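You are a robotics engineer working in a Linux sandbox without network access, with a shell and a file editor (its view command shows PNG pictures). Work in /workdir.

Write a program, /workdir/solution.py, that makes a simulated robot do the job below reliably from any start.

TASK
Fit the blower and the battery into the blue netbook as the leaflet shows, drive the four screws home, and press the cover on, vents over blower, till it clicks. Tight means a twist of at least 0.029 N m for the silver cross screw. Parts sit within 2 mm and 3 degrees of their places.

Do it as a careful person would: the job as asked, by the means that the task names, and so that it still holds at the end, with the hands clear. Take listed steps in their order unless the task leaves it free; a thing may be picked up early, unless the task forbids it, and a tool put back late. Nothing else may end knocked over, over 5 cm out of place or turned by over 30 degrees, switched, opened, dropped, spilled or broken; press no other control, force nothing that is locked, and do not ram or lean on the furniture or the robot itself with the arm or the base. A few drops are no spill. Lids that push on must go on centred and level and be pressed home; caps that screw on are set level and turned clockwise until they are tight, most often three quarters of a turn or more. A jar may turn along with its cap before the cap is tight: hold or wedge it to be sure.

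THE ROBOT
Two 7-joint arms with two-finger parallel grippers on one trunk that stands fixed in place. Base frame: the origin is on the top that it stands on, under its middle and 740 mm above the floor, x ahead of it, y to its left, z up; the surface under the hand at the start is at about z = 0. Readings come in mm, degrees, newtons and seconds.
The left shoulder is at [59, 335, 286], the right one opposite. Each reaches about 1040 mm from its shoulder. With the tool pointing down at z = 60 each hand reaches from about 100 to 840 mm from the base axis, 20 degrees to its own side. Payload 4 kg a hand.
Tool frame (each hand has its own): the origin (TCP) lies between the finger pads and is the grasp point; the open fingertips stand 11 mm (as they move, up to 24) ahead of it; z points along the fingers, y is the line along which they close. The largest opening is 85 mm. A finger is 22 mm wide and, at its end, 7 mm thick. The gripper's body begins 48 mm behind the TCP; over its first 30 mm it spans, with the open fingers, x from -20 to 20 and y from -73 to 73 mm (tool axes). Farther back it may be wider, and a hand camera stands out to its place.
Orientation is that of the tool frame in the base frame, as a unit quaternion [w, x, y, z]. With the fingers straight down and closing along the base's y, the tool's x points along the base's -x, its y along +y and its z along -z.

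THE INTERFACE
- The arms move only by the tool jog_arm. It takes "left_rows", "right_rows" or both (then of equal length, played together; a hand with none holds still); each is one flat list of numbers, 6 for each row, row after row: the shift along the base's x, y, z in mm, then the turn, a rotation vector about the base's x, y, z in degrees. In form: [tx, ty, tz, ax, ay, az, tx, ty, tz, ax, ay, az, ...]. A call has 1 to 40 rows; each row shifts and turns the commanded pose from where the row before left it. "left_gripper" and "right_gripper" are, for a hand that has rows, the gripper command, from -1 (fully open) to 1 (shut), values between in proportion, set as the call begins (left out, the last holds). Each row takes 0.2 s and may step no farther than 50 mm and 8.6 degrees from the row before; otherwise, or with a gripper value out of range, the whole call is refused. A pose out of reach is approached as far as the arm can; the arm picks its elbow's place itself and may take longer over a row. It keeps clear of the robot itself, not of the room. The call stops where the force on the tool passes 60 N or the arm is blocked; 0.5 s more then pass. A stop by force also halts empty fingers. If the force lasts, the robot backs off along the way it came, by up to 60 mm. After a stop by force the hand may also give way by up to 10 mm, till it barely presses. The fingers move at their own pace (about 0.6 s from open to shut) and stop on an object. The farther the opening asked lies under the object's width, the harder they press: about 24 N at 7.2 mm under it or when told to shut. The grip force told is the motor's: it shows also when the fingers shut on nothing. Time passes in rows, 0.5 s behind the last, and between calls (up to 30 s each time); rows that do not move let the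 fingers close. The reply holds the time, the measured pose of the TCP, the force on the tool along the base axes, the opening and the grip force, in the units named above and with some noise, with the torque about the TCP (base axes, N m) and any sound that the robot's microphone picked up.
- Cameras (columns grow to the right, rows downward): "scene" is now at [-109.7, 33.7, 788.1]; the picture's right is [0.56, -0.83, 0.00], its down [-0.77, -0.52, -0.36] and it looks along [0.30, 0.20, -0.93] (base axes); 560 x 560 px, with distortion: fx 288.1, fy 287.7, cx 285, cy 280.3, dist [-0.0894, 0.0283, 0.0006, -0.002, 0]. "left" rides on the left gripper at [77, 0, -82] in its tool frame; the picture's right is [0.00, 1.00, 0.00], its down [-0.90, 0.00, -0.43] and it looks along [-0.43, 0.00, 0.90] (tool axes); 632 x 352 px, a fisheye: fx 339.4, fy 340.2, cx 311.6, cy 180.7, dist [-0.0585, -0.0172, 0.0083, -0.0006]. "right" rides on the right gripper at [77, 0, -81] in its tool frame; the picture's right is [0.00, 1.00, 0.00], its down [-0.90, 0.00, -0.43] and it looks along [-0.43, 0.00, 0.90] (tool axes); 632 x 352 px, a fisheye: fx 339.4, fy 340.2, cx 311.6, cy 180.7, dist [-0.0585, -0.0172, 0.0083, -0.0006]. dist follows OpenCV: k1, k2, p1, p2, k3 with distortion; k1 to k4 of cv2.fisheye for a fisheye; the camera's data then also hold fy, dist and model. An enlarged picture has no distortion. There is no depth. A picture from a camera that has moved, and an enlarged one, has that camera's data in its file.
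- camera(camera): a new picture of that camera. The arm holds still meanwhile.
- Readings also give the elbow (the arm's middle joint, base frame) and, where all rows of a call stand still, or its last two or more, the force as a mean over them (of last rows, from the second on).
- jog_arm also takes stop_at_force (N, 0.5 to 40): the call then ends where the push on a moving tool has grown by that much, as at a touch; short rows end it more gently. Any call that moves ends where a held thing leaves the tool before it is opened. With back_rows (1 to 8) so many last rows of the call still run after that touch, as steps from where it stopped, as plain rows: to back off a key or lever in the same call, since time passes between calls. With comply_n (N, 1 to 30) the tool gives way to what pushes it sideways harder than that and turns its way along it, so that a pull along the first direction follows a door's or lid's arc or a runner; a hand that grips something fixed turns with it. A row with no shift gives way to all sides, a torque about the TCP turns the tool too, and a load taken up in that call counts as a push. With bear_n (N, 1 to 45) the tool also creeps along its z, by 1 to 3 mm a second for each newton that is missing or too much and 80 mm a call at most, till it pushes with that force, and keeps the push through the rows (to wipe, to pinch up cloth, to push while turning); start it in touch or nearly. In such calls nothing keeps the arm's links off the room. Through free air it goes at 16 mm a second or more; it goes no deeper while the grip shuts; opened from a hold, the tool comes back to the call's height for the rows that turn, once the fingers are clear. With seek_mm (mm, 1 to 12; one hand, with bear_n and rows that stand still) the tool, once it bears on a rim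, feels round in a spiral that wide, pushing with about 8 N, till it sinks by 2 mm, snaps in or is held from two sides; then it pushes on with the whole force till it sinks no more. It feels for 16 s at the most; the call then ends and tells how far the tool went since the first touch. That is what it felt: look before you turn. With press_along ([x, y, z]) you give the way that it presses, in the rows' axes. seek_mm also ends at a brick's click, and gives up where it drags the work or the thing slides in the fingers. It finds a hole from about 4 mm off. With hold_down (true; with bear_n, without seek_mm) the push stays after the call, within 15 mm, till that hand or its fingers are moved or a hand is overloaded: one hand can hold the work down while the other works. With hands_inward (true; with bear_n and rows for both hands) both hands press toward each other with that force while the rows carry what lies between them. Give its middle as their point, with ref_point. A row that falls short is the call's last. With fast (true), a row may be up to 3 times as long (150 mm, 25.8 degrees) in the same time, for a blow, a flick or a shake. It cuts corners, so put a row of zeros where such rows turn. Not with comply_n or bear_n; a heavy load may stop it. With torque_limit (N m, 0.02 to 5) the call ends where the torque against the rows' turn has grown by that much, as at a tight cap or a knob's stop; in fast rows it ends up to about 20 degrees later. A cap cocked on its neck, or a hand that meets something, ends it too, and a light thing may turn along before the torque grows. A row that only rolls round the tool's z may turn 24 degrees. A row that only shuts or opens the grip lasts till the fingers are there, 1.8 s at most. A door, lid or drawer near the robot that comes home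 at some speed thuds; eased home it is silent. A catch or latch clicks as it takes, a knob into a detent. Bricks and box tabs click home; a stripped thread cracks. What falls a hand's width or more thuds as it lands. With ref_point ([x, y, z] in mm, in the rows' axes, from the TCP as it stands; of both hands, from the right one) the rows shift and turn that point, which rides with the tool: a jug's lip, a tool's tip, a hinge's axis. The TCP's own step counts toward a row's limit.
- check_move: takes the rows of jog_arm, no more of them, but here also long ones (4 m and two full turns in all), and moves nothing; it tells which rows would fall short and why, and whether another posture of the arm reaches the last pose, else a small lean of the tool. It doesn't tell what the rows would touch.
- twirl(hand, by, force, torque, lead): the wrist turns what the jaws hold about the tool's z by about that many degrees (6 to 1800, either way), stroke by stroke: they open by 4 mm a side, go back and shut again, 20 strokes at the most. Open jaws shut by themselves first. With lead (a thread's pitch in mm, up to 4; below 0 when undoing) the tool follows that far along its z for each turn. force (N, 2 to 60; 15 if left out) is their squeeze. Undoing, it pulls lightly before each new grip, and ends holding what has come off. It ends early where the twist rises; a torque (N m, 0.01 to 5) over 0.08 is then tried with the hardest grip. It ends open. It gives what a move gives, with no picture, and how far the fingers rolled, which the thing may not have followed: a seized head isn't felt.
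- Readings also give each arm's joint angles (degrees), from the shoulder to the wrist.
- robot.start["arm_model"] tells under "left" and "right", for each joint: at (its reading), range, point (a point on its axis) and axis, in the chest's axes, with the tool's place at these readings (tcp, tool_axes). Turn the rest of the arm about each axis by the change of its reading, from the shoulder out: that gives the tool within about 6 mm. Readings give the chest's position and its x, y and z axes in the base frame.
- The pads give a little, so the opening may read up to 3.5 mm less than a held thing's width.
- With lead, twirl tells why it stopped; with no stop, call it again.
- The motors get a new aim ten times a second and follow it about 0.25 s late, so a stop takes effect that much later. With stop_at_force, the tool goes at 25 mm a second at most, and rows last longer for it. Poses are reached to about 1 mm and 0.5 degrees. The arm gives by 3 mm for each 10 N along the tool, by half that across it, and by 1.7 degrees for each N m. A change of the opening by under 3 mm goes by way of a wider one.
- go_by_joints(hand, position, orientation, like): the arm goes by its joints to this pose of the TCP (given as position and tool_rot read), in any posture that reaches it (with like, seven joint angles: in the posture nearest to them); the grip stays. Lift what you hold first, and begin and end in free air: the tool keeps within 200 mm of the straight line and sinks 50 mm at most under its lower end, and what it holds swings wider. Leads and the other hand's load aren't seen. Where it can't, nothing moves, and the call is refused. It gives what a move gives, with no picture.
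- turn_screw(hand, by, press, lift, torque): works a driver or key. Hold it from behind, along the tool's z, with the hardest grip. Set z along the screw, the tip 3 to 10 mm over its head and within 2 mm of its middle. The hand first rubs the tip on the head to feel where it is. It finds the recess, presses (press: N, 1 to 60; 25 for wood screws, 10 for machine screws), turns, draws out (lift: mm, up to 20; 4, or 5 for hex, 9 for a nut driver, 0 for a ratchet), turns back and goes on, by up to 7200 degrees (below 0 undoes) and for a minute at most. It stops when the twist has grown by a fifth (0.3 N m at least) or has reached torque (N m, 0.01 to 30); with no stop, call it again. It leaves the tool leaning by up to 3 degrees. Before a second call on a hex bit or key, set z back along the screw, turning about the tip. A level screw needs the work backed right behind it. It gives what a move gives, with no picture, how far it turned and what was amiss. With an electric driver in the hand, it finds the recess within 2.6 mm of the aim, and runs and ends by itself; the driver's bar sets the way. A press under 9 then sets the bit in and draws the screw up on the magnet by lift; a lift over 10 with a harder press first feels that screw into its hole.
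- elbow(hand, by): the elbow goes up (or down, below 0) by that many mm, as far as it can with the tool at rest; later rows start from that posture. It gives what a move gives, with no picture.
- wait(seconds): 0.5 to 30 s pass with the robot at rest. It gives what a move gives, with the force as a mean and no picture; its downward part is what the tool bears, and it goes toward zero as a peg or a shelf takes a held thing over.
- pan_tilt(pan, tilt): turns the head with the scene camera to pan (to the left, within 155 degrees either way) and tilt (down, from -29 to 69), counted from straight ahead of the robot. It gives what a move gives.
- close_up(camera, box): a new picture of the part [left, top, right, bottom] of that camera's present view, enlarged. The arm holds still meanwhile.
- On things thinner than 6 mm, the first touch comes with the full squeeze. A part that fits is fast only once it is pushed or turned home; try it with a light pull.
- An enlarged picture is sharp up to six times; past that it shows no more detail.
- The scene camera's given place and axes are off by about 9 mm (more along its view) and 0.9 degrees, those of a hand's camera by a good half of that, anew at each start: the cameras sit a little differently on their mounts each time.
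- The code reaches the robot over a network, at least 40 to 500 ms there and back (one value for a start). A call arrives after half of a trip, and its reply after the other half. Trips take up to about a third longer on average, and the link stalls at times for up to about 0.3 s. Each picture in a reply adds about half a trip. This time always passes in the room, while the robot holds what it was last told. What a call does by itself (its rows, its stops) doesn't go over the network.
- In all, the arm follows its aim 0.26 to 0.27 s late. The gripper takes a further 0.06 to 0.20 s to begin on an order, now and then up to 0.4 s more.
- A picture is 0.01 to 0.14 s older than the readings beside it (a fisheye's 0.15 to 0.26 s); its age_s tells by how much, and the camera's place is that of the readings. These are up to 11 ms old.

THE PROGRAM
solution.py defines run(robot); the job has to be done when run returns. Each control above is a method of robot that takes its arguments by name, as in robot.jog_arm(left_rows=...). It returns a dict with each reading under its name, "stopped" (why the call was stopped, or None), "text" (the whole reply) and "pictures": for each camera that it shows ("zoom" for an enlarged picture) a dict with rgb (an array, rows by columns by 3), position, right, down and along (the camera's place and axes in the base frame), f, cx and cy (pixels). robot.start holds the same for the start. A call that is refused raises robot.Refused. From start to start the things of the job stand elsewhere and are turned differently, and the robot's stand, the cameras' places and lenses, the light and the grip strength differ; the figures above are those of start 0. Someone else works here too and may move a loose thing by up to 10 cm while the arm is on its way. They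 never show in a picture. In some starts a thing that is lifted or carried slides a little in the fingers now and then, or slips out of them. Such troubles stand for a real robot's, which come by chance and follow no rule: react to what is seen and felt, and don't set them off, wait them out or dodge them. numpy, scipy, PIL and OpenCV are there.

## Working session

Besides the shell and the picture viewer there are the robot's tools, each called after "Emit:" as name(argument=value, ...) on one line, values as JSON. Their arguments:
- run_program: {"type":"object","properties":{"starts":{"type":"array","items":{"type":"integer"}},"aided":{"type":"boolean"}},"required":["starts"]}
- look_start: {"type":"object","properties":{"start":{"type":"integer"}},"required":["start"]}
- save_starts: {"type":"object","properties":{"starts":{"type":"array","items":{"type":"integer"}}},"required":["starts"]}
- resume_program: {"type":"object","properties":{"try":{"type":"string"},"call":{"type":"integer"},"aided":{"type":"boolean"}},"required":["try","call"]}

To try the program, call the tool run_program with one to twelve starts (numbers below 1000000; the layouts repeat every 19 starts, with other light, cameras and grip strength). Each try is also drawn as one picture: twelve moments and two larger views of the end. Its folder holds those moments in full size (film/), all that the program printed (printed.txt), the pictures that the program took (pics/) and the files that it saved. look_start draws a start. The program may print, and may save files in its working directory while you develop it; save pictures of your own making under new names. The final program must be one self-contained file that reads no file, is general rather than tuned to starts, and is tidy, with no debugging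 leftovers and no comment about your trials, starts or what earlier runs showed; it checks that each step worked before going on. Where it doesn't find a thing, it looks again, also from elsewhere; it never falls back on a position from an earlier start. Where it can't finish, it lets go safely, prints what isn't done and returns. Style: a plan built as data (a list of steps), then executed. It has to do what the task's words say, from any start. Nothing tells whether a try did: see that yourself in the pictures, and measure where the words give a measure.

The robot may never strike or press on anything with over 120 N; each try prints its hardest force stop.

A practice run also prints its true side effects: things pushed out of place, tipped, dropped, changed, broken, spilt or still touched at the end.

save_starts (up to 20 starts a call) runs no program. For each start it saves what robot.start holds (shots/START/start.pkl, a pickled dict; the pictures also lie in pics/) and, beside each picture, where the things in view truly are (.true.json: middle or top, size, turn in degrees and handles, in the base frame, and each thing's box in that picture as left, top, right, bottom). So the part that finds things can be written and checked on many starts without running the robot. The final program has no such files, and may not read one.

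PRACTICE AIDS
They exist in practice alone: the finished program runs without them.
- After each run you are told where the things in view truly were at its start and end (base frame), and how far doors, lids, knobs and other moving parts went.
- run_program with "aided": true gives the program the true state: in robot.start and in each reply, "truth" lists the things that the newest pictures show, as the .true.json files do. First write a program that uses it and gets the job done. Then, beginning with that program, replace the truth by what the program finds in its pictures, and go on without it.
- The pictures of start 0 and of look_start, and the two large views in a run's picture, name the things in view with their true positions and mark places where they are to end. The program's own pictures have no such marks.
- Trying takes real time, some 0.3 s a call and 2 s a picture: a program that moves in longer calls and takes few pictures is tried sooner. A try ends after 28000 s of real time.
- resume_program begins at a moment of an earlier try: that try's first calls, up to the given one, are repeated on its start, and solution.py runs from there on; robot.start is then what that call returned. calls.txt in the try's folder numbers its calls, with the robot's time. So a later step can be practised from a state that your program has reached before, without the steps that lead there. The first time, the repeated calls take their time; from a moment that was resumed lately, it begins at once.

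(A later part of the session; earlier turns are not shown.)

```bash
cd /workdir; ls; wc -l src/*; cat build.sh; cat dev/r.py; cat dev/hooks.py
```

```text
__pycache__
build.sh
dev
mont.py
pics
runs
shots
solution.py
src
start0
tools_show.py
    97 src/a_geometry.py
   179 src/b_models.py
   247 src/c_vision.py
   251 src/d_finding.py
   117 src/e_arms.py
   351 src/f_motion.py
   182 src/g_things.py
   372 src/h_bench.py
   433 src/i_handling.py
   360 src/j_fitting.py
    58 src/k_plan.py
  2647 total
#!/bin/sh
cd /workdir; cat src/[a-y]_*.py "$@" > solution.py; python3 -m py_compile solution.py
RESUME=('048_start139',15); LIMIT=4
def _exp(f):
    for index in (1,0):
        hand=f.hand
        pose=f.hole(index,SCREW_SET); f.heights.pop(index); s=f.note_screw(SCREW_STANDS,pose)
        view=f.locate_screw(s); g=f.best_grasp(s,None); f.use(g.hand); hand=g.hand
        hand.fingers(15); hand.approach(Stance(s.pose@g.hold,g.posture,0),25)
        f.lower_fingers(s.shape,s.pose@g.hold); hand.fingers(0)
        for k in range(14):
            z=hand.pose[2,3]; r=hand.jog([[0,0,1.5,0,0,0]]*4,stop_at_force=3)
            say('pull',k,round(hand.pose[2,3]-z,1),hand.opening,r[hand.side+'_contact_force'],r['stopped'],hand.posture.round())
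            if not r['stopped']: break
            if k%2 and k:
                hand.fingers(15); hand.settle(s.pose@g.hold); hand.fingers(0)
            r=hand.roll(45,s.pose); say(r['text'][-200:].replace('\n',' '),r[hand.side+'_torque'])
        hand.lift(20); hand.look(apply(hand.pose,(0,0,25)),30)
        if hand.opening>3:
            f.hold(s,inverse(g.hold)); f.vacate(s); f.put_away()
    raise Halt()
_mp=make_plan
def make_plan(f):
    _mp(f); return [Step('exp',lambda:False,lambda:_exp(f),1)]

# ======== development hooks ========
import pickle as _pk, time as _time, traceback as _tb, os as _os, sys as _sys
LOG=[]; TAG=['']; TRUTH=[None]; CALLS=[]; WALL={}; FIT=[None]
_T0=_time.time(); _PICS=open('pics.bin','wb')
_look=Camera.look
def _logged(self,point,radius,at_load=False):
    v=_look(self,point,radius,at_load)
    if v is not None:
        d=dict(rgb=cv2.imencode('.png',v.rgb.astype(np.uint8))[1].tobytes(),f=v.f,centre=v.centre,carrier=v.carrier,aim=v.aim,mount=v.mount.copy(),
               clear=cv2.imencode('.png',v.clear)[1].tobytes(),cam=self.name,t=self.link.now['t'],point=np.array(point,float),radius=radius,
               tag=TAG[0]+':'+'<'.join(_sys._getframe(i).f_code.co_name for i in (2,3,4)),truth=TRUTH[0],call=len(CALLS))
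        if self.name!='scene':
            d.update(tool=self.pose,opening=self.opening)
            if FIT[0] and FIT[0].held: d['held']=(FIT[0].held.thing.name,FIT[0].held.grip)
        _pk.dump(d,_PICS); _PICS.flush(); LOG.append(None); v.index=len(LOG)-1
    return v
Camera.look=_logged
_call=Link.call; _SEEN={}; _CALLS=open('calls.bin','wb')
def _called(self,control,**a):
    t=_time.time()
    try: r=_call(self,control,**a)
    except Stuck as e:
        say('   !! REFUSED',control,str(e)[-70:],*([a['hand'],'from',np.round(self.now[a['hand']+'_joint angles']).tolist(),'to',np.round(a['like']).tolist(),np.round(a['position']).tolist()] if control=='go_by_joints' else [])); raise
    w=WALL.setdefault(control,[0,0]); w[0]+=1; w[1]+=_time.time()-t
    if r.get('truth'):
        TRUTH[0]=r['truth']
        for t in r['truth']:
            seen=_SEEN.setdefault(t['name'],[]); c=np.array(t['centre'])
            if not any(length(c-o)<3 and abs(t.get('tilt',0)-tl)<8 for o,tl in seen):
                if len(CALLS)>45 and not (FIT[0].held and FIT[0].held.thing.name.split()[0] in t['name'] and length(FIT[0].held_pose[:2,3]-c[:2])<25): say('   TRUE',t['name'],t['centre'],t['yaw'],t.get('tilt'),'(first)' if not seen else '')
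                seen.append((c,t.get('tilt',0)))
    CALLS.append((control,{k:np.array(v) if isinstance(v,np.ndarray) else v for k,v in a.items()},{k:v for k,v in r.items() if k not in('pictures','truth','arm_model')},TAG[0])); _pk.dump(CALLS[-1],_CALLS); _CALLS.flush(); CALLS[-1]=None
    for l in r['text'].splitlines():
        if any(k in l for k in('heard','leant','left the tool','blocked')): say('   !!',control,l[:150])
    return r
Link.call=_called
_OUT=open('trace.txt','w',buffering=1)
def say(*a): print(f'[{len(CALLS)} p{len(LOG)} t{CALLS and FIT[0].link.now["t"] or 0:.0f}]',*a,file=_OUT)
def show(T): return np.round(np.r_[T[:3,3],yaw_of(T),tilt_of(T)],1).tolist()
def brief(x):
    if isinstance(x,Fit): return f'Fit({show(x.pose)} {x.score:.2f} {x.shown:.2f})'
    if isinstance(x,Sighting): return f'Head({show(x.pose)[:3]} {x.ring:.2f} {x.cross:.2f})'
    if isinstance(x,Grasp): return f'Grasp({x.hand.side} {show(x.hold@inverse(DOWN))} {x.posture.round().tolist()} {x.score:.0f})'
    if isinstance(x,Driving): return f'Driving({brief(x.stance)} {x.stroke})'
    if isinstance(x,Stance) and x.posture is None: return 'Stance(None)'
    if isinstance(x,Stance): return f'Stance({show(x.pose@inverse(DOWN))} {None if x.posture is None else x.posture.round().tolist()} {x.score:.0f})'
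    if isinstance(x,(Thing,)): return x.name
    if isinstance(x,Shape): return str(shape_name(x))
    if isinstance(x,Hand): return x.side
    if isinstance(x,View): return f'p{x.index}'
    if isinstance(x,Model): return [k for k,v in globals().items() if v is x][0]
    if isinstance(x,np.ndarray): return str(show(x)) if x.shape==(4,4) else str(np.round(x,1).tolist())
    if isinstance(x,(list,tuple)): return '['+' '.join(brief(y) for y in x[:6])+']'
    if isinstance(x,(float,np.floating)): return f'{x:.2f}'
    return str(x)
_depth=[0]
def watch(owner,name,args=9,inner=False):
    f=owner[name] if isinstance(owner,dict) else getattr(owner,name)
    def g(*a,**k):
        quiet=_depth[0]>0; _depth[0]+=not inner
        try: r=f(*a,**k)
        finally: _depth[0]-=not inner
        b=a if isinstance(owner,dict) else a[1:]
        if not quiet: say(' ',name,*[brief(x) for x in b[:args]],'->',brief(r))
        return r
    if isinstance(owner,dict): owner[name]=g
    else: setattr(owner,name,g)
for _n,_k in (('search',2),('fit_lying',2),('measure',2),('screw_heads',0),('specks',0),('fallen_driver',0)): watch(globals(),_n,_k)
for _n,_k in (('best_grasp',1),('driving',2),('free_place',1),('screws_in',3)): watch(Fitter,_n,_k)
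for _n,_k in (('feel',2),('take',1),('hold',2),('sits',1),('lower_fingers',2),('make_way',1),('push_out',1)): watch(Fitter,_n,_k,True)
_jog=Hand.jog
def _jogged(self,rows,**o):
    r=_jog(self,rows,**o)
    if 'bear_n' in o or self.side+'_gripper' in o or (o.get('stop_at_force')==4 and r['stopped']):
        h=FIT[0].held
        say('  jog',{k:v for k,v in o.items() if k!='ref_point'},show(FIT[0].held_pose if h else self.pose),'j3,7',self.posture[[2,6]].round().tolist(),'open',self.opening,r[self.side+'_contact_force'],r[self.side+'_torque'],(r['stopped'] or '')[:60])
    return r
Hand.jog=_jogged
_cmd=Hand.command
def _cmded(self,control,**a):
    r=_cmd(self,control,**a)
    if control=='turn_screw':
        h=FIT[0].held; say('  turn',a['by'],'->',r.get('turned'),r['stopped'],show(FIT[0].held_pose),self.posture.round().tolist(),'open',self.opening)
    return r
Hand.command=_cmded

SHAPES={k:v for k,v in list(globals().items()) if isinstance(v,Shape)}
def shape_name(x): return next((k for k,v in SHAPES.items() if v is x),None)
def snapshot(f):
    return dict(call=len(CALLS),start={k:v for k,v in _START[0].items() if k!='truth'},room={k:[tuple(b) if isinstance(b,Box) else dict(taken=np.packbits(b.taken),tall=np.packbits(b.tall),shape=b.taken.shape) for b in v] for k,v in f.room.items()},
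        mounts={k:c.mount.copy() for k,c in {**f.hands,'scene':f.head}.items()},cal={k:h.calibrated for k,h in f.hands.items()},
        things={t.name:(t.pose,t.seat,t.home,shape_name(t.shape)) for t in f.things+f.screws},hand=f.hand and f.hand.side,
        held=f.held and (f.held.thing.name,f.held.grip,len(f.hand.load)),leads=[(l.__name__,p) for l,p in f.leads],heard=f.link.heard,
        plain=_pk.loads(_pk.dumps({k:v for k,v in f.__dict__.items() if isinstance(v,(bool,int,float,set,str)) or k in('heights','no_screws','misses')})))
_START=[None]
def _unbox(b):
    if not isinstance(b,dict): return Box(*b)
    t=Terrain.__new__(Terrain); un=lambda a:np.unpackbits(a)[:np.prod(b['shape'])].reshape(b['shape'])>0
    t.chart=Chart([],Terrain.LOW,Terrain.HIGH,0,Terrain.SCALE); t.tall=un(b['tall']); t.mark(un(b['taken'])); return t
def restore(robot,S,now=None):
    now=now or robot.start; robot.start=S['start']; f=_Fitter(robot); f.link.now=now
    f.room.clear(); f.room.update({k.replace('foot',"screwdriver's foot") if k=='foot' else k:[_unbox(b) for b in v] for k,v in S['room'].items()})
    for k,c in {**f.hands,'scene':f.head}.items(): c.mount[:]=S['mounts'][k]
    for k,h in f.hands.items(): h.calibrated=S['cal'][k]
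    by={t.name:t for t in f.things}; by['foot']=f.foot
    for n,v in S['things'].items():
        if n not in by: by[n]=Thing(n,SCREW_STANDS); f.screws.append(by[n])
        t=by[n]; t.pose,t.seat=v[:2]
        if len(v)>2: t.home=v[2]; t.shape=SHAPES.get(v[3],t.shape)
    for n,p in S.get('screws',()): t=Thing(n,SCREW_STANDS); t.pose=p; f.screws.append(t)
    f.numbers=itertools.count(50); f.hand=f.hands.get(S['hand']); f.__dict__.update(S['plain'])
    if 'leads' not in S: f.heights={}; f.looked=True; del f.__dict__['clicked']
    f.leads=[(getattr(f,n),p) for n,p in S.get('leads',())]; f.link.heard=S.get('heard','')
    if S['held']:
        f.hold(by[S['held'][0]],S['held'][1])
        if len(S['held'])>2 and not S['held'][2]: f.hand.load=NO_LOAD
    return f
STATES={}
_STATES=open('states.bin','wb')
def _stream(path):
    f=open(path,'rb')
    while f.peek(1): yield _pk.load(f)
_make_plan=make_plan; _run=run; _Fitter=Fitter
RESUME=None; SKIP=(); LIMIT=999
class Halt(BaseException): pass
def make_plan(f):
    FIT[0]=f
    def wrap(step):
        def action():
            n=len(STATES)
            if n>=LIMIT: raise Halt()
            TAG[0]=str(n); _pk.dump(snapshot(f),_STATES); _STATES.flush(); STATES[n]=None; say('STEP',n,step.words,'| screws',[(shape_name(s.shape)[6:8],*show(s.pose)[:3]) for s in f.screws],{k:round(float(v),1) for k,v in f.heights.items()})
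            try: return step.action()
            except Exception as e:
                say('TROUBLE' if isinstance(e,Trouble) else 'CRASH',repr(e),'at',' < '.join(x.name for x in _tb.extract_tb(e.__traceback__)[::-1] if x.name not in('g','action')))
                if not isinstance(e,Trouble): say(_tb.format_exc())
                raise
        return step._replace(action=action)
    return [wrap(s) for s in _make_plan(f) if not any(w in s.words for w in SKIP)]
def run(robot):
    global Fitter
    TRUTH[0]=robot.start.get('truth'); _START[0]=robot.start
    if RESUME:
        _p=f'/workdir/runs/{RESUME[0]}/states'; S=(list(_stream(_p+'.bin')) if _os.path.exists(_p+'.bin') else _pk.load(open(_p+'.pkl','rb')))[RESUME[1]]; _START[0]=S['start']; f=restore(robot,S); Fitter=lambda robot: f
    try: _run(robot)
    except Halt: say('HALT')
    except Exception as e:
        say('CRASH',_tb.format_exc()); print('CRASH',repr(e)[:100])
    finally:
        say('END wall',round(_time.time()-_T0),'cpu',round(_time.process_time()),'MB',__import__('resource').getrusage(0).ru_maxrss//1024,{k:(n,round(t)) for k,(n,t) in WALL.items()})
```

```bash
cd /workdir; cat src/i_handling.py
```

```text
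# ---------------------------------------------------------------- picking up and putting down

# `after` is the shape in which the thing is put down, and the tool's pose in that.
Grasp = namedtuple("Grasp", "hand hold width posture after score")
Held = namedtuple("Held", "thing grip")
SPIRAL = [(0, 0)] + [(radius * np.cos(angle), radius * np.sin(angle)) for radius, count in ((1, 6), (2, 10))
                     for angle in np.arange(count) * 2 * np.pi / count]


class Handler(Bench):
    """Moves things about.

    `held` is the thing in the working hand with its pose in the tool's axes; `misses` are tool poses that got no grip.
    """

    def __init__(self, robot):
        super().__init__(robot)
        self.held, self.misses = None, []

    # -- choosing grips and places

    def near(self, thing, pose):
        """What the fingers' ends may come close to when they hold the thing at this pose."""
        known = [other.name for other in self.resting_things()]
        return ["table", thing.name] + [name for name, blocks in self.room.items() if any(
            block.distance(pose[:3, 3]) < (15 if name in known else 4) for block in blocks)]

    def snags(self, thing, tools, opening):
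        """A cost for each tool pose: for misses, and for how deep the fingers would be in other things as they shut."""
        ends = finger_points(opening, 6 if thing.name in SEATS else 2)
        points = np.array([apply(tool, ends) for tool in tools])
        depths = np.maximum(self.relief(points, [thing]) - points[..., 2], 0).max(1)
        missed = sum(np.abs((tools - miss) / (0.15, 0.15, 0.15, 3)).max((1, 2)) < 1 for miss in self.misses)
        return 3 * depths + 15 * missed - UNFIT * (depths > 2.5) * (thing in self.screws)

    def placing(self, hand, thing, shape, hold, width, goal, near=None):
        """The stance in which the hand has the thing at the goal. A round thing may be turned."""
        yaws = np.arange(-180, 180, 15) if shape.model.round else np.zeros(1)
        return hand.stance([goal @ flat(yaw=yaw) @ hold for yaw in yaws], width + 8, 0.03 * np.abs(yaws),
                           touching=self.near(thing, goal), rise=shape.rise, near=near)

    def best_grasp(self, thing, goal, shifting=False, hands=None, were=None):
        """The best way to take the thing so that the same hand can put it at `goal` (if one is given), or None.

        `were` is a shape and a pose to suppose for it.
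        """
        shape, pose = were or (thing.shape, thing.pose)
        best, most = None, UNFIT / 2
        for hand in sorted(hands or self.hands.values(), key=lambda hand: hand is not self.hand):
            for holds in shape.holds:
                cost = holds.cost + 6 * (hand is not self.hand) + 4 * (not hand.calibrated)
                if most > 28 - cost or not holds.serve(shifting):
                    continue
                tools, opening = pose @ np.array(holds.poses), holds.width + shape.room
                start = hand.stance(tools, opening, self.snags(thing, tools, opening),
                                    touching=self.near(thing, pose), rise=shape.rise)
                score, hold = start.score - cost, inverse(pose) @ start.pose
                after = holds.turned or (shape, hold)
                if score > most and goal is not None:
                    end = self.placing(hand, thing, *after, holds.width, goal, start.posture)
                    score = min(score, end.score - cost - self.snags(thing, start.pose[None], opening)[0])
                if score > most:
                    best, most = Grasp(hand, hold, holds.width, start.posture, after, score), score
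        return best

    def free_places(self, thing, turns=(0, 45, -45, 90, -90, 135, -135, 180)):
        """Places to put the thing down: the stand that it came from, then bare spots of the table nearby."""
        if thing.base and thing.home is not None:
            yield thing.home
        spots = corners(range(40, 480, 20), range(-400, 800, 20), (10,))
        gaps = [block.distance(spots) for name, blocks in self.room.items()
                if name not in ("table", thing.name) for block in blocks]
        gaps += [length(spots[:, :2] - hand.linkage.shoulder[:2]) - 180 for hand in self.hands.values()]
        lack = np.maximum(thing.model.radius + 30 - np.min(gaps, 0), 0)
        pose, tried = self.held_pose if self.held else thing.pose, []
        for spot in spots[np.argsort(20 * lack + length(spots - pose[:3, 3]))]:
            if len(tried) < 12 and all(length(spot - other) > 70 for other in tried):
                tried.append(spot)
                for turn in (0,) if thing.shape is SCREW_STANDS else turns:
                    yield flat(*spot[:2], 0, yaw_of(pose) + turn)

    def free_place(self, thing, suits):
        for place in filter(suits, self.free_places(thing)):
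            return place
        raise OutOfReach(f"there is no place to which the {thing.name} can be brought")

    # -- pushing

    def poke(self, tools, thing, rise, costs=0.0, opening=0, way=np.zeros(3)):
        """Bring a hand `rise` over the best of these tool poses at the thing, from which it can go on by `way`."""
        stances, touching = {}, self.near(thing, thing.pose) + self.near(thing, flat(*way) @ thing.pose)
        for hand in self.hands.values():
            later = np.min([[stance.score for stance in hand.stances(flat(*shift) @ tools, opening, touching=touching)]
                            for shift in np.linspace(way, 0, int(length(way) / 50) + 1, endpoint=False)], 0)
            stances[hand] = hand.stance(tools, opening, costs + 15 * (hand is not self.hand) + np.maximum(-later, 0),
                                        touching=touching, rise=rise)
        hand = max(stances, key=lambda hand: stances[hand].score)
        if stances[hand].score < UNFIT / 2:
            raise OutOfReach(f"the {thing.name} is out of reach")
        self.use(hand)
        hand.fingers(opening)
        hand.approach(stances[hand], rise)
        hand.settle(flat(z=rise) @ stances[hand].pose)

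    def ways_out(self, thing):
        """Level shifts along which the thing could slide to where it has more room; the best first."""
        reach, middle, balls = 210 + int(thing.model.radius), thing.pose[:3, 3], thing.shape.balls(thing.pose)
        grid = corners(*[range(-reach, reach + 1)] * 2, (0,)) + middle
        level = np.abs(self.relief(grid, [thing]) + 0.5 - middle[2]) < 2.8
        for name in self.room.keys() - {"table", *[other.name for other in self.resting_things()]}:
            for block in self.room[name]:
                level &= block.distance(grid + (0, 0, 10)) > 0
        room = cv2.distanceTransform(np.uint8(level).reshape(2 * reach + 1, -1), cv2.DIST_L2, 5)
        shifts = np.array([[apply(flat(yaw=yaw_of(self.netbook.pose) + yaw), (far, 0, 0)) for far in range(0, 200, 2)]
                           for yaw in np.arange(0, 360, 7.5)])
        cells = np.round(shifts[..., None, :] + balls[:, :3] - middle + reach).astype(int)
        gaps = (room[cells[..., 0], cells[..., 1]] - balls[:, 3]).min(-1)
        passable = np.minimum.accumulate(gaps, 1) > np.clip(gaps[0, 0], -1.5, 0) - 1.2
        gains = passable * (np.minimum(gaps, 15 + thing.model.radius / 3) - gaps[0, 0] - 0.02 * length(shifts))
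        return [shifts[i, gains[i].argmax()] for i in np.argsort(-gains.max(1)) if gains[i].max() > 1]

    def push_starts(self, thing, way):
        """Tool poses, each with its cost, from which the fingers can follow the way, low enough to take the thing along.

        They start behind the thing where there is room, and else on top of it.
        """
        at, opening, poses, costs = thing.shape.pushers
        start = flat(*apply(thing.pose, at), np.degrees(np.arctan2(way[1], way[0])))
        stations = np.r_[-15:5:2, np.linspace(5, length(way), 4)]
        tools = np.array([start @ flat(station) @ poses for station in stations])
        points = finger_points(opening) @ tools[..., :3, :3].swapaxes(-1, -2) + tools[..., None, :3, 3]
        past_others = np.maximum.accumulate((self.relief(points, [thing]) - points[..., 2]).max(-1)[::-1])[::-1]
        past_thing = 0
        for *middle, height, radius in thing.shape.balls(thing.pose):
            bulge = np.sqrt(np.maximum(radius ** 2 - length(points[..., :2] - middle) ** 2, 0))
            past_thing = np.maximum(past_thing, ((bulge > 0) * (height + bulge - points[..., 2])).max(-1))
        heights, crest = np.maximum(past_others, past_thing), past_thing.max(0)
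        costs = (costs - 6 * (crest - heights) + 5 * (crest.max() - crest) - 0.3 * stations[:, None]
                 - UNFIT * ((past_others > crest - 1) | (stations[:, None] > 0)))
        tools[..., 2, 3] += heights
        best = np.argsort(costs, None)[:120]
        return tools.reshape(-1, 4, 4)[best], costs.ravel()[best]

    def push_out(self, thing):
        """Push a thing that has been dropped in a cramped place a little toward open ground. False if it can't be."""
        for way in self.ways_out(thing)[:4] if thing.shape.pushers and thing.pushes < 12 else ():
            way *= min(1, 3 * thing.model.radius / length(way))
            tools, costs = self.push_starts(thing, way)
            with contextlib.suppress(OutOfReach):
                self.poke(tools, thing, 20, costs, thing.shape.pushers.opening, way)
                hand, thing.pushes = self.hand, thing.pushes + 1
                hand.touch(24, 2, step=0.6)
                way = way + unit(way) * 8
                count = min(40, int(length(way) / 1.5))
                hand.jog([np.r_[way / count, 0, 0, 0]] * count, bear_n=2, press_along=[0, 0, -1], stop_at_force=6)
                hand.lift(25)
                self.note(thing, flat(*0.45 * way) @ thing.pose)
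                return True
        return False

    # -- picking up

    def confirm(self, thing, earlier):
        """With the fingers just over the thing: is it still there? If so, measure it in both pictures."""
        if thing in self.screws:
            return screw_shows(self.hand.look(thing.middle, 12), thing.pose)
        target = self.foot if thing is self.driver else thing
        view = self.hand.look(target.middle, target.model.radius + 10)
        fit = fit_lying(target.model, [earlier, view], target.pose, 2)
        if measure(target.model, [view], fit.pose, 1, np.zeros(6)).score < 0.4:
            return False
        self.note(target, fit.pose)
        return True

    def lower_fingers(self, shape, target):
        """Lower the open fingers round a thing; round a fallen one till they meet what it lies on. False if they snag."""
        hand = self.hand
        hand.settle(flat(z=shape.rise) @ target, 1.2)
        met = hand.touch(shape.rise - 5, 4, step=3)
        short = (hand.pose - target)[2, 3]
        if shape.fallen:
            hand.settle(flat(z=max(short, 2) + 2 * met) @ target, 0.8)
            hand.touch(14, 1.5, step=0.5)
        elif not met or short < 4:
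            hand.settle(flat(z=met * max(short + 0.7, 0)) @ target, 0.8)
        return shape.fallen or not met or short < 4

    def regrip_flats(self):
        """While the fingers are on the edges of the driver's eight-sided handle, turn them toward its flats."""
        hand, way = self.hand, -np.sign(self.hand.posture[6]) * self.hand.linkage.signs[6]
        for _ in range(3):
            before = hand.opening
            if before < FLATS + 0.5:
                return
            hand.fingers(FLATS + DRIVER_STANDS.room)
            hand.settle(hand.pose @ flat(yaw=way * (22.5 - np.degrees(np.arccos(min(before / EDGES, 1))))))
            hand.fingers(0)
            way *= -1 if hand.opening > before + 0.3 else 1

    def comes_loose(self, thing):
        """A light pull tells whether the fingers have caught more than the thing."""
        return (thing.shape is DRIVER_STANDS
                or not self.hand.jog([[0, 0, 1.5, 0, 0, 0]] * 4, stop_at_force=thing.weight + 3)["stopped"])

    def take(self, thing, grasp, view):
        """Grip the thing and lift it. False if that didn't work."""
        hand, shape = grasp.hand, thing.shape
        self.use(hand)
        hand.fingers(grasp.width + shape.room)
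        hand.approach(Stance(thing.pose @ grasp.hold, grasp.posture, 0), shape.rise)
        if not (shape.fallen or self.confirm(thing, view)):
            return False
        target = thing.pose @ grasp.hold
        if self.lower_fingers(shape, target):
            hand.fingers(0)
            if shape is DRIVER_STANDS:
                self.regrip_flats()
            grip = inverse(grasp.after[1]) if shape.fallen else inverse(hand.pose) @ thing.pose
            if abs(hand.opening - grasp.width) < (3.4 if shape.fallen else 2) and self.comes_loose(thing):
                self.lift_off(thing, grasp.after[0], grip)
                return True
            hand.fingers(grasp.width + shape.room)
        self.misses.append(target)
        hand.lift(shape.rise)
        return False

    def lift_off(self, thing, shape, grip):
        self.vacate(thing)
        if thing.home is None:
            thing.home = thing.pose
        thing.shape, thing.seat = shape, None
        self.driver_stowed &= thing is not self.driver
        grip[1, 3] *= not thing.model.round
        self.hold(thing, grip)
        self.hand.lift(shape.rise)

    def screw_in_the_way(self, part, view, goal, shifting):
        """A screw that stands on the blower or the battery, or so near that the part can't be gripped."""
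        if part not in (self.blower, self.battery):
            return None
        for base, reach in ((0, 20), (part.middle[2], 0)):
            for head in filter(is_screw, screw_heads([view], part.middle, part.model.radius + reach, base, 12)):
                pose = self.resting(view, head.pose, SCREW.level)
                if abs(pose[2, 3] - base) < 4 and self.may_be_screw(pose):
                    self.note_screw(SCREW_STANDS, pose)
        screw = min(self.screws, key=lambda screw: part.body.distance(screw.pose[:3, 3]), default=None)
        gap = part.body.distance(screw.pose[:3, 3]) if screw else np.inf
        on_top = gap < 2 and screw.pose[2, 3] > part.pose[2, 3] + 4
        return screw if on_top or gap < 40 and not self.best_grasp(part, goal, shifting) else None

    def sight(self, thing):
        if thing in self.screws:
            return self.locate_screw(thing)
        return self.check_foot() if thing.shape is DRIVER_STANDS else self.locate(thing)

    def pick(self, thing, goal, shifting=False, hands=None):
        """Take the thing with a hand that can bring it to the goal. If none can, it is first put somewhere else."""
        for attempt in range(5):
            shape, grasp = thing.shape, self.best_grasp(thing, goal, shifting, hands)
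            chosen = grasp.hand if grasp else self.hand
            self.use(chosen)
            view = self.sight(thing)
            if thing.shape is not shape:
                raise Trouble(f"the {thing.name} doesn't rest as it seemed to")
            screw = self.screw_in_the_way(thing, view, goal, shifting)
            grasp = self.best_grasp(thing, goal, shifting, hands)
            if screw:
                self.move_aside(screw, self.hole(1, SCREW_SET))
            elif grasp is None and (shifting or shape is DRIVER_STANDS):
                raise OutOfReach(f"the {thing.name} is out of reach")
            elif grasp is None:
                self.move_aside(thing, goal)
            elif grasp.hand in (chosen, self.hand) and self.take(thing, grasp, view):
                return
            elif attempt == 2 and shape.fallen:
                self.push_out(thing)
        if thing in self.screws:
            self.dismiss(thing)
        raise Trouble(f"the {thing.name} could not be gripped")

    # -- holding

    def hold(self, thing, grip):
        self.held, self.hand.load = Held(thing, grip), thing.shape.balls(grip)

    @property
    def held_pose(self):
        return self.hand.pose @ self.held.grip

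    def holds(self, thing):
        return self.held is not None and self.held.thing is thing

    def shift_held(self, shift):
        """The held thing has turned out to be this far from where it was thought to be."""
        self.hold(self.held.thing, inverse(self.hand.pose) @ flat(*shift) @ self.held_pose)

    def stance_for(self, goal):
        thing, grip = self.held
        return self.placing(self.hand, thing, thing.shape, inverse(grip), self.hand.opening, goal)

    def carry(self, goal):
        """Bring the held thing over the goal."""
        stance = self.stance_for(goal)
        if stance.posture is None:
            raise Trouble(f"the {self.held.thing.name} can't be brought to its place as it is held")
        self.hand.approach(stance, self.held.thing.shape.rise)

    def check_grip(self):
        """Measure how a flat part sits in the fingers. Gives the picture with the part marked as hidden."""
        hand, part = self.hand, self.held.thing
        view = hand.look(apply(hand.pose, (part.model.radius / 3, 0, 30)), 150, at_load=True)
        pivot = hand.pose @ flat(z=fingertips(hand.opening) - 4)
        sag, droops = (3, (0, -3, 3)) if part is self.cover else (0.7, (0,))
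        starts = [(pivot @ frame((slide, 0, 0), (droop, 0, 0)) @ inverse(pivot) @ self.held_pose, reach)
                  for droop in droops for slide, reach in ((0, 2.5), (0, 7), (-4.5, 2.5), (4.5, 2.5))]
        fit = max((measure(part.model, [view], start, reach, (3, 0.3, 1.5, sag, 3, 0.7), pivot) for start, reach in starts),
                  key=lambda fit: fit.score)
        if fit.score > 0.5:
            self.hold(part, inverse(hand.pose) @ fit.pose)
        view.hide(part.shape.blocks(self.held_pose)[0].corners())
        return view

    def check_driver(self, reach=8):
        """Measure how the driver sits in the fingers. Gives the picture, or None if the driver doesn't show."""
        hand, pivot = self.hand, self.hand.pose @ flat(z=8)
        if tilt_of(self.held.grip @ DOWN) < 25:
            view = hand.look(apply(self.held_pose, (0, 0, 12)), 21 + reach, at_load=True)
            fit = measure(DRIVER, [view], self.held_pose, reach, (0, 0.3, 0, 0.3, 4, 0), pivot)
            fit = fit._replace(pose=driver_by_its_collar(view, hand.pose, fit.pose))
        else:
            view = hand.look(apply(self.held_pose, (0, 0, 30)), 50, at_load=True)
            fit = max((measure(LYING_DRIVER, [view], swung(self.held_pose, pivot, swing) @ inverse(DRIVER_LAID), 4,
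                               (1, 0.5, 1, 0.5, 4, 0.5), pivot) for swing in range(-16, 17, 4)), key=lambda fit: fit.score)
            fit = fit._replace(pose=fit.pose @ DRIVER_LAID)
        if fit.score < 0.5:
            return None
        self.hold(self.driver, inverse(hand.pose) @ fit.pose)
        return view

    # -- putting down

    def hold_at(self, pose, within=0.6):
        """Move the held thing to a pose close by. A round thing stays turned as it is."""
        if self.held.thing.model.round:
            pose = pose @ flat(yaw=yaw_of(inverse(pose) @ self.held_pose))
        self.hand.settle(pose @ inverse(self.held.grip), within)

    def feel(self, goal, above, force, below=3):
        """Lower the held thing from `above` over the goal till it meets something. Gives the height that is left."""
        self.hold_at(flat(z=above) @ goal)
        self.hand.touch(above + below, force, step=0.6)
        return (self.held_pose - goal)[2, 3]

    def ease_in(self, goal, above, force, slack, step):
        """Lower the held thing into its seat, trying round about if it rides up. True once it is down."""
        for dx, dy in np.multiply(SPIRAL, step):
            left = self.feel(flat(dx, dy) @ goal, above, force)
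            if left < slack:
                return True
            self.hand.lift(2)
            above = left + 2
        return False

    def release(self):
        thing, pose = self.held.thing, self.held_pose
        self.held = None
        self.note(thing, pose)
        self.hand.fingers(self.hand.opening + 9)
        self.hand.lift(thing.shape.rise)

    def set_down(self, place):
        thing = self.held.thing
        self.carry(place)
        if thing.name in SEATS:
            self.check_grip()
        self.feel(place, 8, 1.5, below=8)
        self.release()
        self.note(thing, flat(*thing.pose[:2, 3], place[2, 3], yaw_of(thing.pose)))

    def move_aside(self, thing, goal):
        """Put the thing on a free place from which it can be brought to `goal`."""
        def suits(place):
            grasp = apart(place, thing.pose) > 25 and self.best_grasp(thing, place, shifting=True)
            return grasp and self.best_grasp(thing, goal, were=(grasp.after[0], place))

        if not self.best_grasp(thing, None, shifting=True):
            raise OutOfReach(f"the {thing.name} is out of reach")
        place = self.free_place(thing, suits)
        self.pick(thing, place, shifting=True)
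        self.set_down(place)

    def stow_driver(self):
        """Stand the held driver in its foot. The hand feels for the hole, and gives way if the collar sticks."""
        for slack in (4, 7, 11):
            self.locate(self.foot)
            goal = flat(*self.foot.pose[:2, 3], DRIVER_REST)
            self.carry(goal)
            self.check_driver()
            self.feel(goal, 42, 3)
            for least, manner in ((11, {"seek_mm": 4}), (11, {"seek_mm": 2}), (4, {"comply_n": 1})):
                if (self.held_pose - goal)[2, 3] > least:
                    self.hand.jog([[0] * 6] * 5, bear_n=5, press_along=[0, 0, -1], **manner)
            if (self.held_pose - goal)[2, 3] < slack:
                self.driver_yaw, self.driver_stowed = yaw_of(self.held_pose), True
                self.release()
                self.check_foot()
                return
            self.hand.lift(45)
        raise Trouble("the screwdriver doesn't go into its foot")

    def put_away(self):
        """Put down what is held: the driver into its foot, if it can, and anything else on a free place."""
        if self.held.thing.shape is DRIVER_STANDS:
            self.stow_driver()
        else:
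            self.set_down(self.free_place(self.held.thing, lambda place: self.stance_for(place).score > 0))

    def note_slip(self):
        """The held thing has left the fingers, about where they are now."""
        thing, pose = self.held.thing, self.held_pose
        self.held = None
        if thing in self.screws:
            self.forget(thing)
            self.suspect(pose)
        elif thing.shape is DRIVER_STANDS and apart(pose, self.foot.pose) < 6 and pose[2, 3] < 36:
            self.driver_stowed = True
            self.note(self.foot, self.foot.pose)
        elif thing is self.driver:
            self.lose_driver(pose)
        else:
            self.note(thing, flat(*pose[:2, 3], self.relief(pose[:3, 3]), yaw_of(pose)))
```

```bash
cd /workdir; cat src/j_fitting.py
```

```text
# ---------------------------------------------------------------- the steps of the job

PRESS, TWIST, HOVER = 6, 0.07, 16
BARE_FLOOR = (((-110, -42), (-108, -78)), ((-75, -10), (-45, -10)), ((75, -10), (45, -10)), ((110, -42), (108, -78)))
Driving = namedtuple("Driving", "stance stroke score")


class Fitter(Handler):
    """Does the steps. `tight` are the holes whose screws are home; `trouble` is what has last gone wrong."""

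    def __init__(self, robot):
        super().__init__(robot)
        self.tight, self.trouble, self.reachable, self.pressed = set(), None, False, False

    # -- making room

    def in_reach(self, shift):
        """Could the hands fit the battery and drive all screws with ease, were the netbook so much farther away?"""
        battery, netbook, hands = self.battery, self.netbook.pose @ flat(0, shift), self.hands.values()
        return (any(self.placing(hand, battery, battery.shape, holds.poses[0], holds.width, netbook @ SEATS["battery"]).score > 20
                    for hand in hands for holds in battery.shape.holds if not holds.spare)
                and all(any(self.driving(hand, netbook @ flat(*hole, HEAD_HOME), inverse(DRIVER_HOLD)).score > -7 for hand in hands)
                        for hole in HOLES))

    def make_reachable(self):
        """Draw a netbook that lies too close to a shoulder a little way off, with the fingertips inside its far wall."""
        shift = next(filter(self.in_reach, (0, 20, 25)), 30)
        if shift:
            self.locate(self.netbook)
            self.poke([self.netbook.pose @ hold((8, 80, 17.5), yaw, 0, 0) for yaw in (0, 180)], self.netbook, 25)
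            if self.hand.touch(25, 4, step=3):
                raise Trouble("the fingers don't get into the netbook")
        self.reachable = True
        if shift:
            away = np.r_[self.netbook.pose[:3, 1], 0, 0, 0]
            self.hand.jog([away * (shift + 11) / 20] * 20, stop_at_force=30)
            self.hand.jog([-2 * away] * 2)
            self.hand.lift(30)
            self.note(self.netbook, self.netbook.pose @ flat(0, shift))
            self.locate(self.netbook)

    def strays(self):
        """The loose screws that have fallen over or are not on the table; the highest first."""
        return sorted((screw for screw in self.screws if screw.shape.fallen or screw.pose[2, 3] > 3),
                      key=lambda screw: -screw.pose[2, 3])

    def stand_stray(self):
        """Stand a stray screw on the table."""
        screw, hole = self.strays()[0], self.hole(1, SCREW_SET)
        self.locate_screw(screw)
        if screw not in self.strays():
            return
        places = list(itertools.islice(filter(lambda place: self.best_grasp(screw, hole, were=(SCREW_STANDS, place)),
                                              self.free_places(screw, turns=(0,))), 4))
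        if not places:
            raise OutOfReach("there is no free place for a screw")
        handy = [place for place in places if self.best_grasp(screw, place)]
        if not handy and self.push_out(screw):
            return
        if not handy and not self.best_grasp(screw, None, shifting=True):
            return self.make_way(screw)
        place, *_ = handy or places
        self.pick(screw, place)
        self.set_down(place)

    def make_way(self, screw):
        """Take away what keeps the fingers from a screw: first the screws that stand in the battery, then the part."""
        part = min((self.blower, self.battery, self.cover), key=lambda part: part.body.distance(screw.pose[:3, 3]))
        if part.body.distance(screw.pose[:3, 3]) > 25 or part is self.battery and min(self.heights.values(), default=99) < HEAD_SET:
            self.dismiss(screw)
        elif part is self.battery and self.heights:
            index, _ = self.heights.popitem()
            self.move_aside(self.note_screw(SCREW_STANDS, self.hole(index, SCREW_SET)), self.hole(index, SCREW_SET))
        else:
            self.move_aside(part, self.netbook.pose @ SEATS[part.name])

    # -- the parts

    def bring(self, part):
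        """Hold the part over its place, with both it and the netbook measured. Gives the place."""
        seat = SEATS[part.name]
        self.pick(part, self.netbook.pose @ seat)
        for _ in range(3):
            self.carry(self.netbook.pose @ seat)
            view = self.check_grip()
            if part is self.cover or self.track_netbook(view):
                return self.netbook.pose @ seat
            self.locate(self.netbook)
        raise Trouble(f"the netbook doesn't show under the {part.name}")

    def press(self, force):
        self.hand.jog([[0] * 6] * 5, bear_n=force, press_along=[0, 0, -1])
        self.hand.nudge(self.hand.pose)

    def sits(self, part):
        """Measure whether the part is in its place, and note it."""
        part.seat = None
        view = self.locate(part)
        if part is not self.cover and not self.track_netbook(view):
            self.locate(self.netbook)
        seat = inverse(self.netbook.pose) @ part.pose
        error = inverse(SEATS[part.name]) @ seat
        slack = 4 if part is self.cover and self.clicked() else 1
        if length(error[:2, 3]) < 1.5 * slack and error[2, 3] < 1.3 * slack and length(turn_of(error)) < 2 * slack:
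            self.note(part, part.pose, seat)
        return part.seat is not None

    def check_seated(self, part):
        if not self.sits(part):
            raise Trouble(f"the {part.name} doesn't sit in its place")

    def fit_part(self, part):
        """Put the blower or the battery into its bay."""
        if not self.ease_in(self.bring(part), 10, 3, 1.5, 0.7):
            raise Trouble(f"the {part.name} doesn't go into its bay")
        self.press(8)
        self.release()
        self.check_seated(part)

    # -- setting screws

    def set_screw(self, index):
        """Stand the nearest loose screw in a hole."""
        screw = min(self.screws, key=lambda screw: apart(screw.pose, self.hole(index, 0)))
        self.pick(screw, self.hole(index, SCREW_SET))
        hand = self.hand
        self.carry(self.hole(index, SCREW_SET))
        if not self.track_netbook(hand.look(apply(hand.pose, (0, 0, 40)), 110)):
            self.locate(self.netbook)
            self.carry(self.hole(index, SCREW_SET))
        beside = flat(*3.7 * hand.pose[:2, 1]) @ self.hole(index, TAB_TOP)
        self.shift_held((0, 0, -self.feel(beside, 6, 2, below=5)))
        hand.lift(2)
        head = apply(self.held_pose, (0, 0, SCREW.level))
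        seen = screw_heads([hand.look(head, 14, at_load=True)], head, 4, self.held_pose[2, 3])
        if seen and seen[0].ring > 0.6:
            self.shift_held((seen[0].pose - self.held_pose)[:3, 3])
        if not self.ease_in(self.hole(index, SCREW_SET), 5.2, 2, 1.5, 0.8):
            raise Trouble("the screw doesn't find its hole")
        self.release()
        self.forget(screw)
        self.heights[index] = HEAD_SET
        self.check_hole(index)

    def check_hole(self, index):
        """See that a screw stands in this hole."""
        for last_try in (False, True):
            head = self.hole(index, self.heights[index])
            self.face(head[:3, 3], 170, 12 * last_try)
            seen = screw_heads([self.hand.look(head[:3, 3], 17)], head[:3, 3], 5, head[2, 3] - SCREW.level)
            if seen and seen[0].ring > 0.68 and seen[0].cross > 0.15 and apart(seen[0].pose, head) < 1.5 + last_try:
                return
            if not last_try:
                self.locate(self.netbook)
        del self.heights[index]
        self.suspect(head)
        raise Trouble("the screw doesn't stand in its hole")

    # -- driving screws

    def retrieve_driver(self):
        self.locate(self.driver)
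        if not self.best_grasp(self.driver, None, shifting=True) and self.push_out(self.driver):
            return
        self.pick(self.driver, flat(*self.foot.pose[:2, 3], DRIVER_REST))
        self.stow_driver()

    def driving(self, hand, tip, grip):
        """The stance at the start of each stroke, and its length. The driver leans a little where the arm needs that."""
        best = Driving(None, 0, UNFIT / 2)
        for cost, lean, stroke in sorted((4 * lean + 12 * (stroke < 180), lean, stroke)
                                         for lean in range(0, 9, 2) for stroke in (180, 90)):
            if best.score > 28 - cost:
                break
            options = itertools.product(range(0, 360, 30 if lean else 360), range(0, 360, 15))
            stance = hand.stance([tip @ flat(yaw=way) @ frame(turn=(lean, 0, 0)) @ flat(yaw=yaw) @ inverse(grip)
                                  for way, yaw in options], FLATS, cost, rise=20, stroke=stroke, spindle=grip)
            best = max(best, Driving(stance, stroke, stance.score), key=lambda driving: driving.score)
        return best

    def driver_askew(self):
        """Has the driver slid or swung so far in the fingers that it needs a new grip?"""
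        grip = DRIVER_HOLD @ self.held.grip
        return tilt_of(grip) > 7 or length(apply(grip, DRIVER_HOLD[:3, 3]) - DRIVER_HOLD[:3, 3]) > 9

    def take_driver(self, index):
        """Have the driver, well gripped, in a hand that can drive this screw."""
        home, tip = flat(*self.foot.pose[:2, 3], DRIVER_REST), self.hole(index, HEAD_HOME)
        scores = {hand: self.driving(hand, tip, inverse(DRIVER_HOLD)).score + 12 * bool(len(hand.load))
                  for hand in self.hands.values() if self.best_grasp(self.driver, home, hands=[hand], were=(DRIVER_STANDS, home))}
        hand = max(scores, key=scores.get, default=None)
        if hand is None or scores[hand] < UNFIT / 4:
            raise OutOfReach("no hand can reach both the screwdriver and the screw")
        if self.held and (hand is not self.hand or self.driver_askew()
                          or self.driving(hand, tip, self.held.grip).stance is None):
            self.stow_driver()
        if not self.held:
            self.pick(self.driver, home, hands=[hand])

    def gauge_driver(self, index, axis):
        """Find the driver's tip: by a picture, and by a touch on the netbook's floor beside the screw."""
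        hand = self.hand
        floors = [flat(*apply(self.netbook.pose, (*spot, FLOOR))) @ axis for spot in BARE_FLOOR[index]]
        floor = floors[hand.linkage.solve(np.array(floors) @ inverse(self.held.grip), hand.posture[2])[1].argmax()]
        hand.lift(max(12, 44 - self.held_pose[2, 3]))
        self.hold_at(flat(z=34) @ floor, 2)
        self.check_driver()
        self.hold_at(flat(z=34) @ floor, 1)
        hand.touch(24, 2, step=2)
        hand.lift(3)
        self.shift_held((0, 0, -self.feel(floor, self.held_pose[2, 3] - FLOOR, 2, below=8)))
        hand.lift(32)
        if not self.check_driver():
            raise Trouble("the screwdriver doesn't show in the fingers")

    def aim_at_screw(self, head):
        """From one picture: how the driver sits in the fingers, and where the screw's head is now.

        None if the driver has slid.
        """
        before, view = self.held_pose, self.check_driver(3)
        if view is None or apart(before, self.held_pose) > 2.5:
            return None
        seen = screw_heads([view], head, 4, head[2] - SCREW.level)
        if not seen or seen[0].ring < 0.55:
            raise Trouble("the screw is not under the screwdriver")
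        return np.r_[seen[0].pose[:2, 3], head[2]]

    def drive_screw(self, index):
        """Turn the screw in, stroke by stroke, till it is down and has stopped two strokes by its twist.

        When a stroke ends at a height that doesn't fit, the driver may have slid and is gauged anew.
        """
        if not self.held:
            self.check_hole(index)
        self.take_driver(index)
        hand = self.hand
        for _ in range(2):
            stance, stroke, _ = self.driving(hand, self.hole(index, HEAD_HOME), self.held.grip)
            if stance is None:
                raise Trouble("the screw can't be reached as the screwdriver is held")
            hand.approach(stance, 22)
            if self.track_netbook(hand.look(apply(hand.pose, (0, 0, 70)), 110)):
                break
            self.locate(self.netbook)
        axis = frame(turn=turn_of(stance.pose @ self.held.grip))
        head, stops, gauged = self.hole(index, self.heights[index])[:3, 3], 0, False
        for _ in range(4500 // stroke):
            fresh = not gauged
            if fresh:
                self.gauge_driver(index, axis)
            if self.driver_askew():
                raise Trouble("the screwdriver has slid in the fingers")
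            hover = flat(*head) @ axis @ flat(z=HOVER) @ inverse(self.held.grip)
            if abs(hand.posture[2]) > 30:
                hand.approach(Stance(hover, stance.posture, 0), 15)
            hand.settle(hover, 3)
            aim = self.aim_at_screw(head)
            gauged = aim is not None
            if gauged:
                head = aim
                top, tight = self.stroke(flat(*head) @ axis, stroke)
                gauged = -1.2 < top - head[2] < 0.9 and (top < HEAD_HOME + 1.2 or not tight)
                if gauged or fresh:
                    self.heights[index] = head[2] = np.clip(top, HEAD_HOME, HEAD_SET)
                stops = stops + 1 if tight and gauged else 0
            if stops == 2:
                self.tight.add(index)
                return hand.lift(12)
            hand.roll((yaw_of(inverse(self.held_pose) @ axis) + 90) % 360 - 90, self.held_pose)
        raise Trouble("the screw doesn't get tight")

    def stroke(self, head, angle):
        """Set the bit on the head, turn it and lift it. Gives the head's height, and whether the twist rose."""
        hand = self.hand
        hand.settle(head @ flat(z=2.5) @ inverse(self.held.grip), 1)
        reply = hand.roll(-angle, self.held_pose, [[0] * 6] * 3, bear_n=PRESS, torque_limit=TWIST, comply_n=2)
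        top = self.held_pose[2, 3] + RECESS
        if top < HEAD_HOME + 1.2 or reply["stopped"]:
            self.draw_out()
        hand.nudge(flat(*(max(top, head[2, 3]) + HOVER - self.held_pose[2, 3]) * head[:3, 2]) @ hand.pose)
        return top, "torque" in (reply["stopped"] or "")

    def draw_out(self):
        """Take the twist off the bit and lift it out of the head, so that the netbook doesn't come along."""
        up = [*self.held_pose[:3, 2], 0, 0, 0]
        for back in (2, 2, -2, 4):
            self.hand.roll(back, self.held_pose, [up])
            if not self.hand.jog([up] * 7, stop_at_force=4)["stopped"]:
                return

    # -- the cover

    def clicked(self):
        """Has the cover been heard to snap on, and not to pop off since?"""
        return self.link.heard.rfind("snap") > self.link.heard.rfind("pop")

    def take_cover_off(self):
        self.move_aside(self.cover, self.netbook.pose @ SEATS["cover"])

    def lay_cover(self):
        """Lay the cover on the netbook and press it down while it is held."""
        if self.netbook.body.distance(self.cover.shape.balls(self.cover.pose)[:, :3] * (1, 1, 0.3)).min() < 0:
            if self.sits(self.cover):
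                return
            self.take_cover_off()
        self.check_seated(self.blower)
        self.link.heard = ""
        if not self.ease_in(self.bring(self.cover), 12, 3, 3.5, 1) and not self.clicked():
            raise Trouble("the cover doesn't go down")
        for force in (8, 14, 22):
            if not self.clicked():
                self.press(force)
        self.release()
        self.check_seated(self.cover)

    def press_cover(self):
        """Press the middle of the cover home. If it doesn't click, take it off again."""
        self.poke([self.cover.pose @ hold((0, 0, 6), yaw, lean, 0) for yaw in range(0, 360, 30) for lean in (0, 10)], self.cover, 15)
        self.hand.touch(22, 4)
        for force in (20, 30, 40):
            self.press(force)
            if self.clicked():
                break
        self.hand.lift(30)
        self.pressed = self.clicked()
        if not self.pressed:
            self.take_cover_off()

    # -- when a step has gone wrong

    def recover(self):
        """Take stock of what the hand holds, raise it clear and empty it."""
        had_driver = self.holds(self.driver)
        if self.held and not len(self.hand.load):
            self.note_slip()
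        if self.holds(self.cover) and self.clicked():
            self.release()
        if self.hand and self.hand.pose[2, 3] < 160:
            with contextlib.suppress(Stuck):
                if not self.held:
                    self.hand.fingers(min(self.hand.opening + 9, 85))
                self.hand.lift(35)
        if self.held:
            self.put_away()
        elif had_driver and self.driver_stowed:
            self.check_foot()
        self.trouble = None

    def give_up(self):
        """Put down what is held, if need be just anywhere, and take the hands away."""
        with contextlib.suppress(Trouble):
            self.recover()
        with contextlib.suppress(Trouble):
            if self.held and len(self.hand.load):
                self.set_down(self.free_place(self.held.thing, lambda place: self.stance_for(place).score > -20))
        with contextlib.suppress(Trouble):
            self.park()
```

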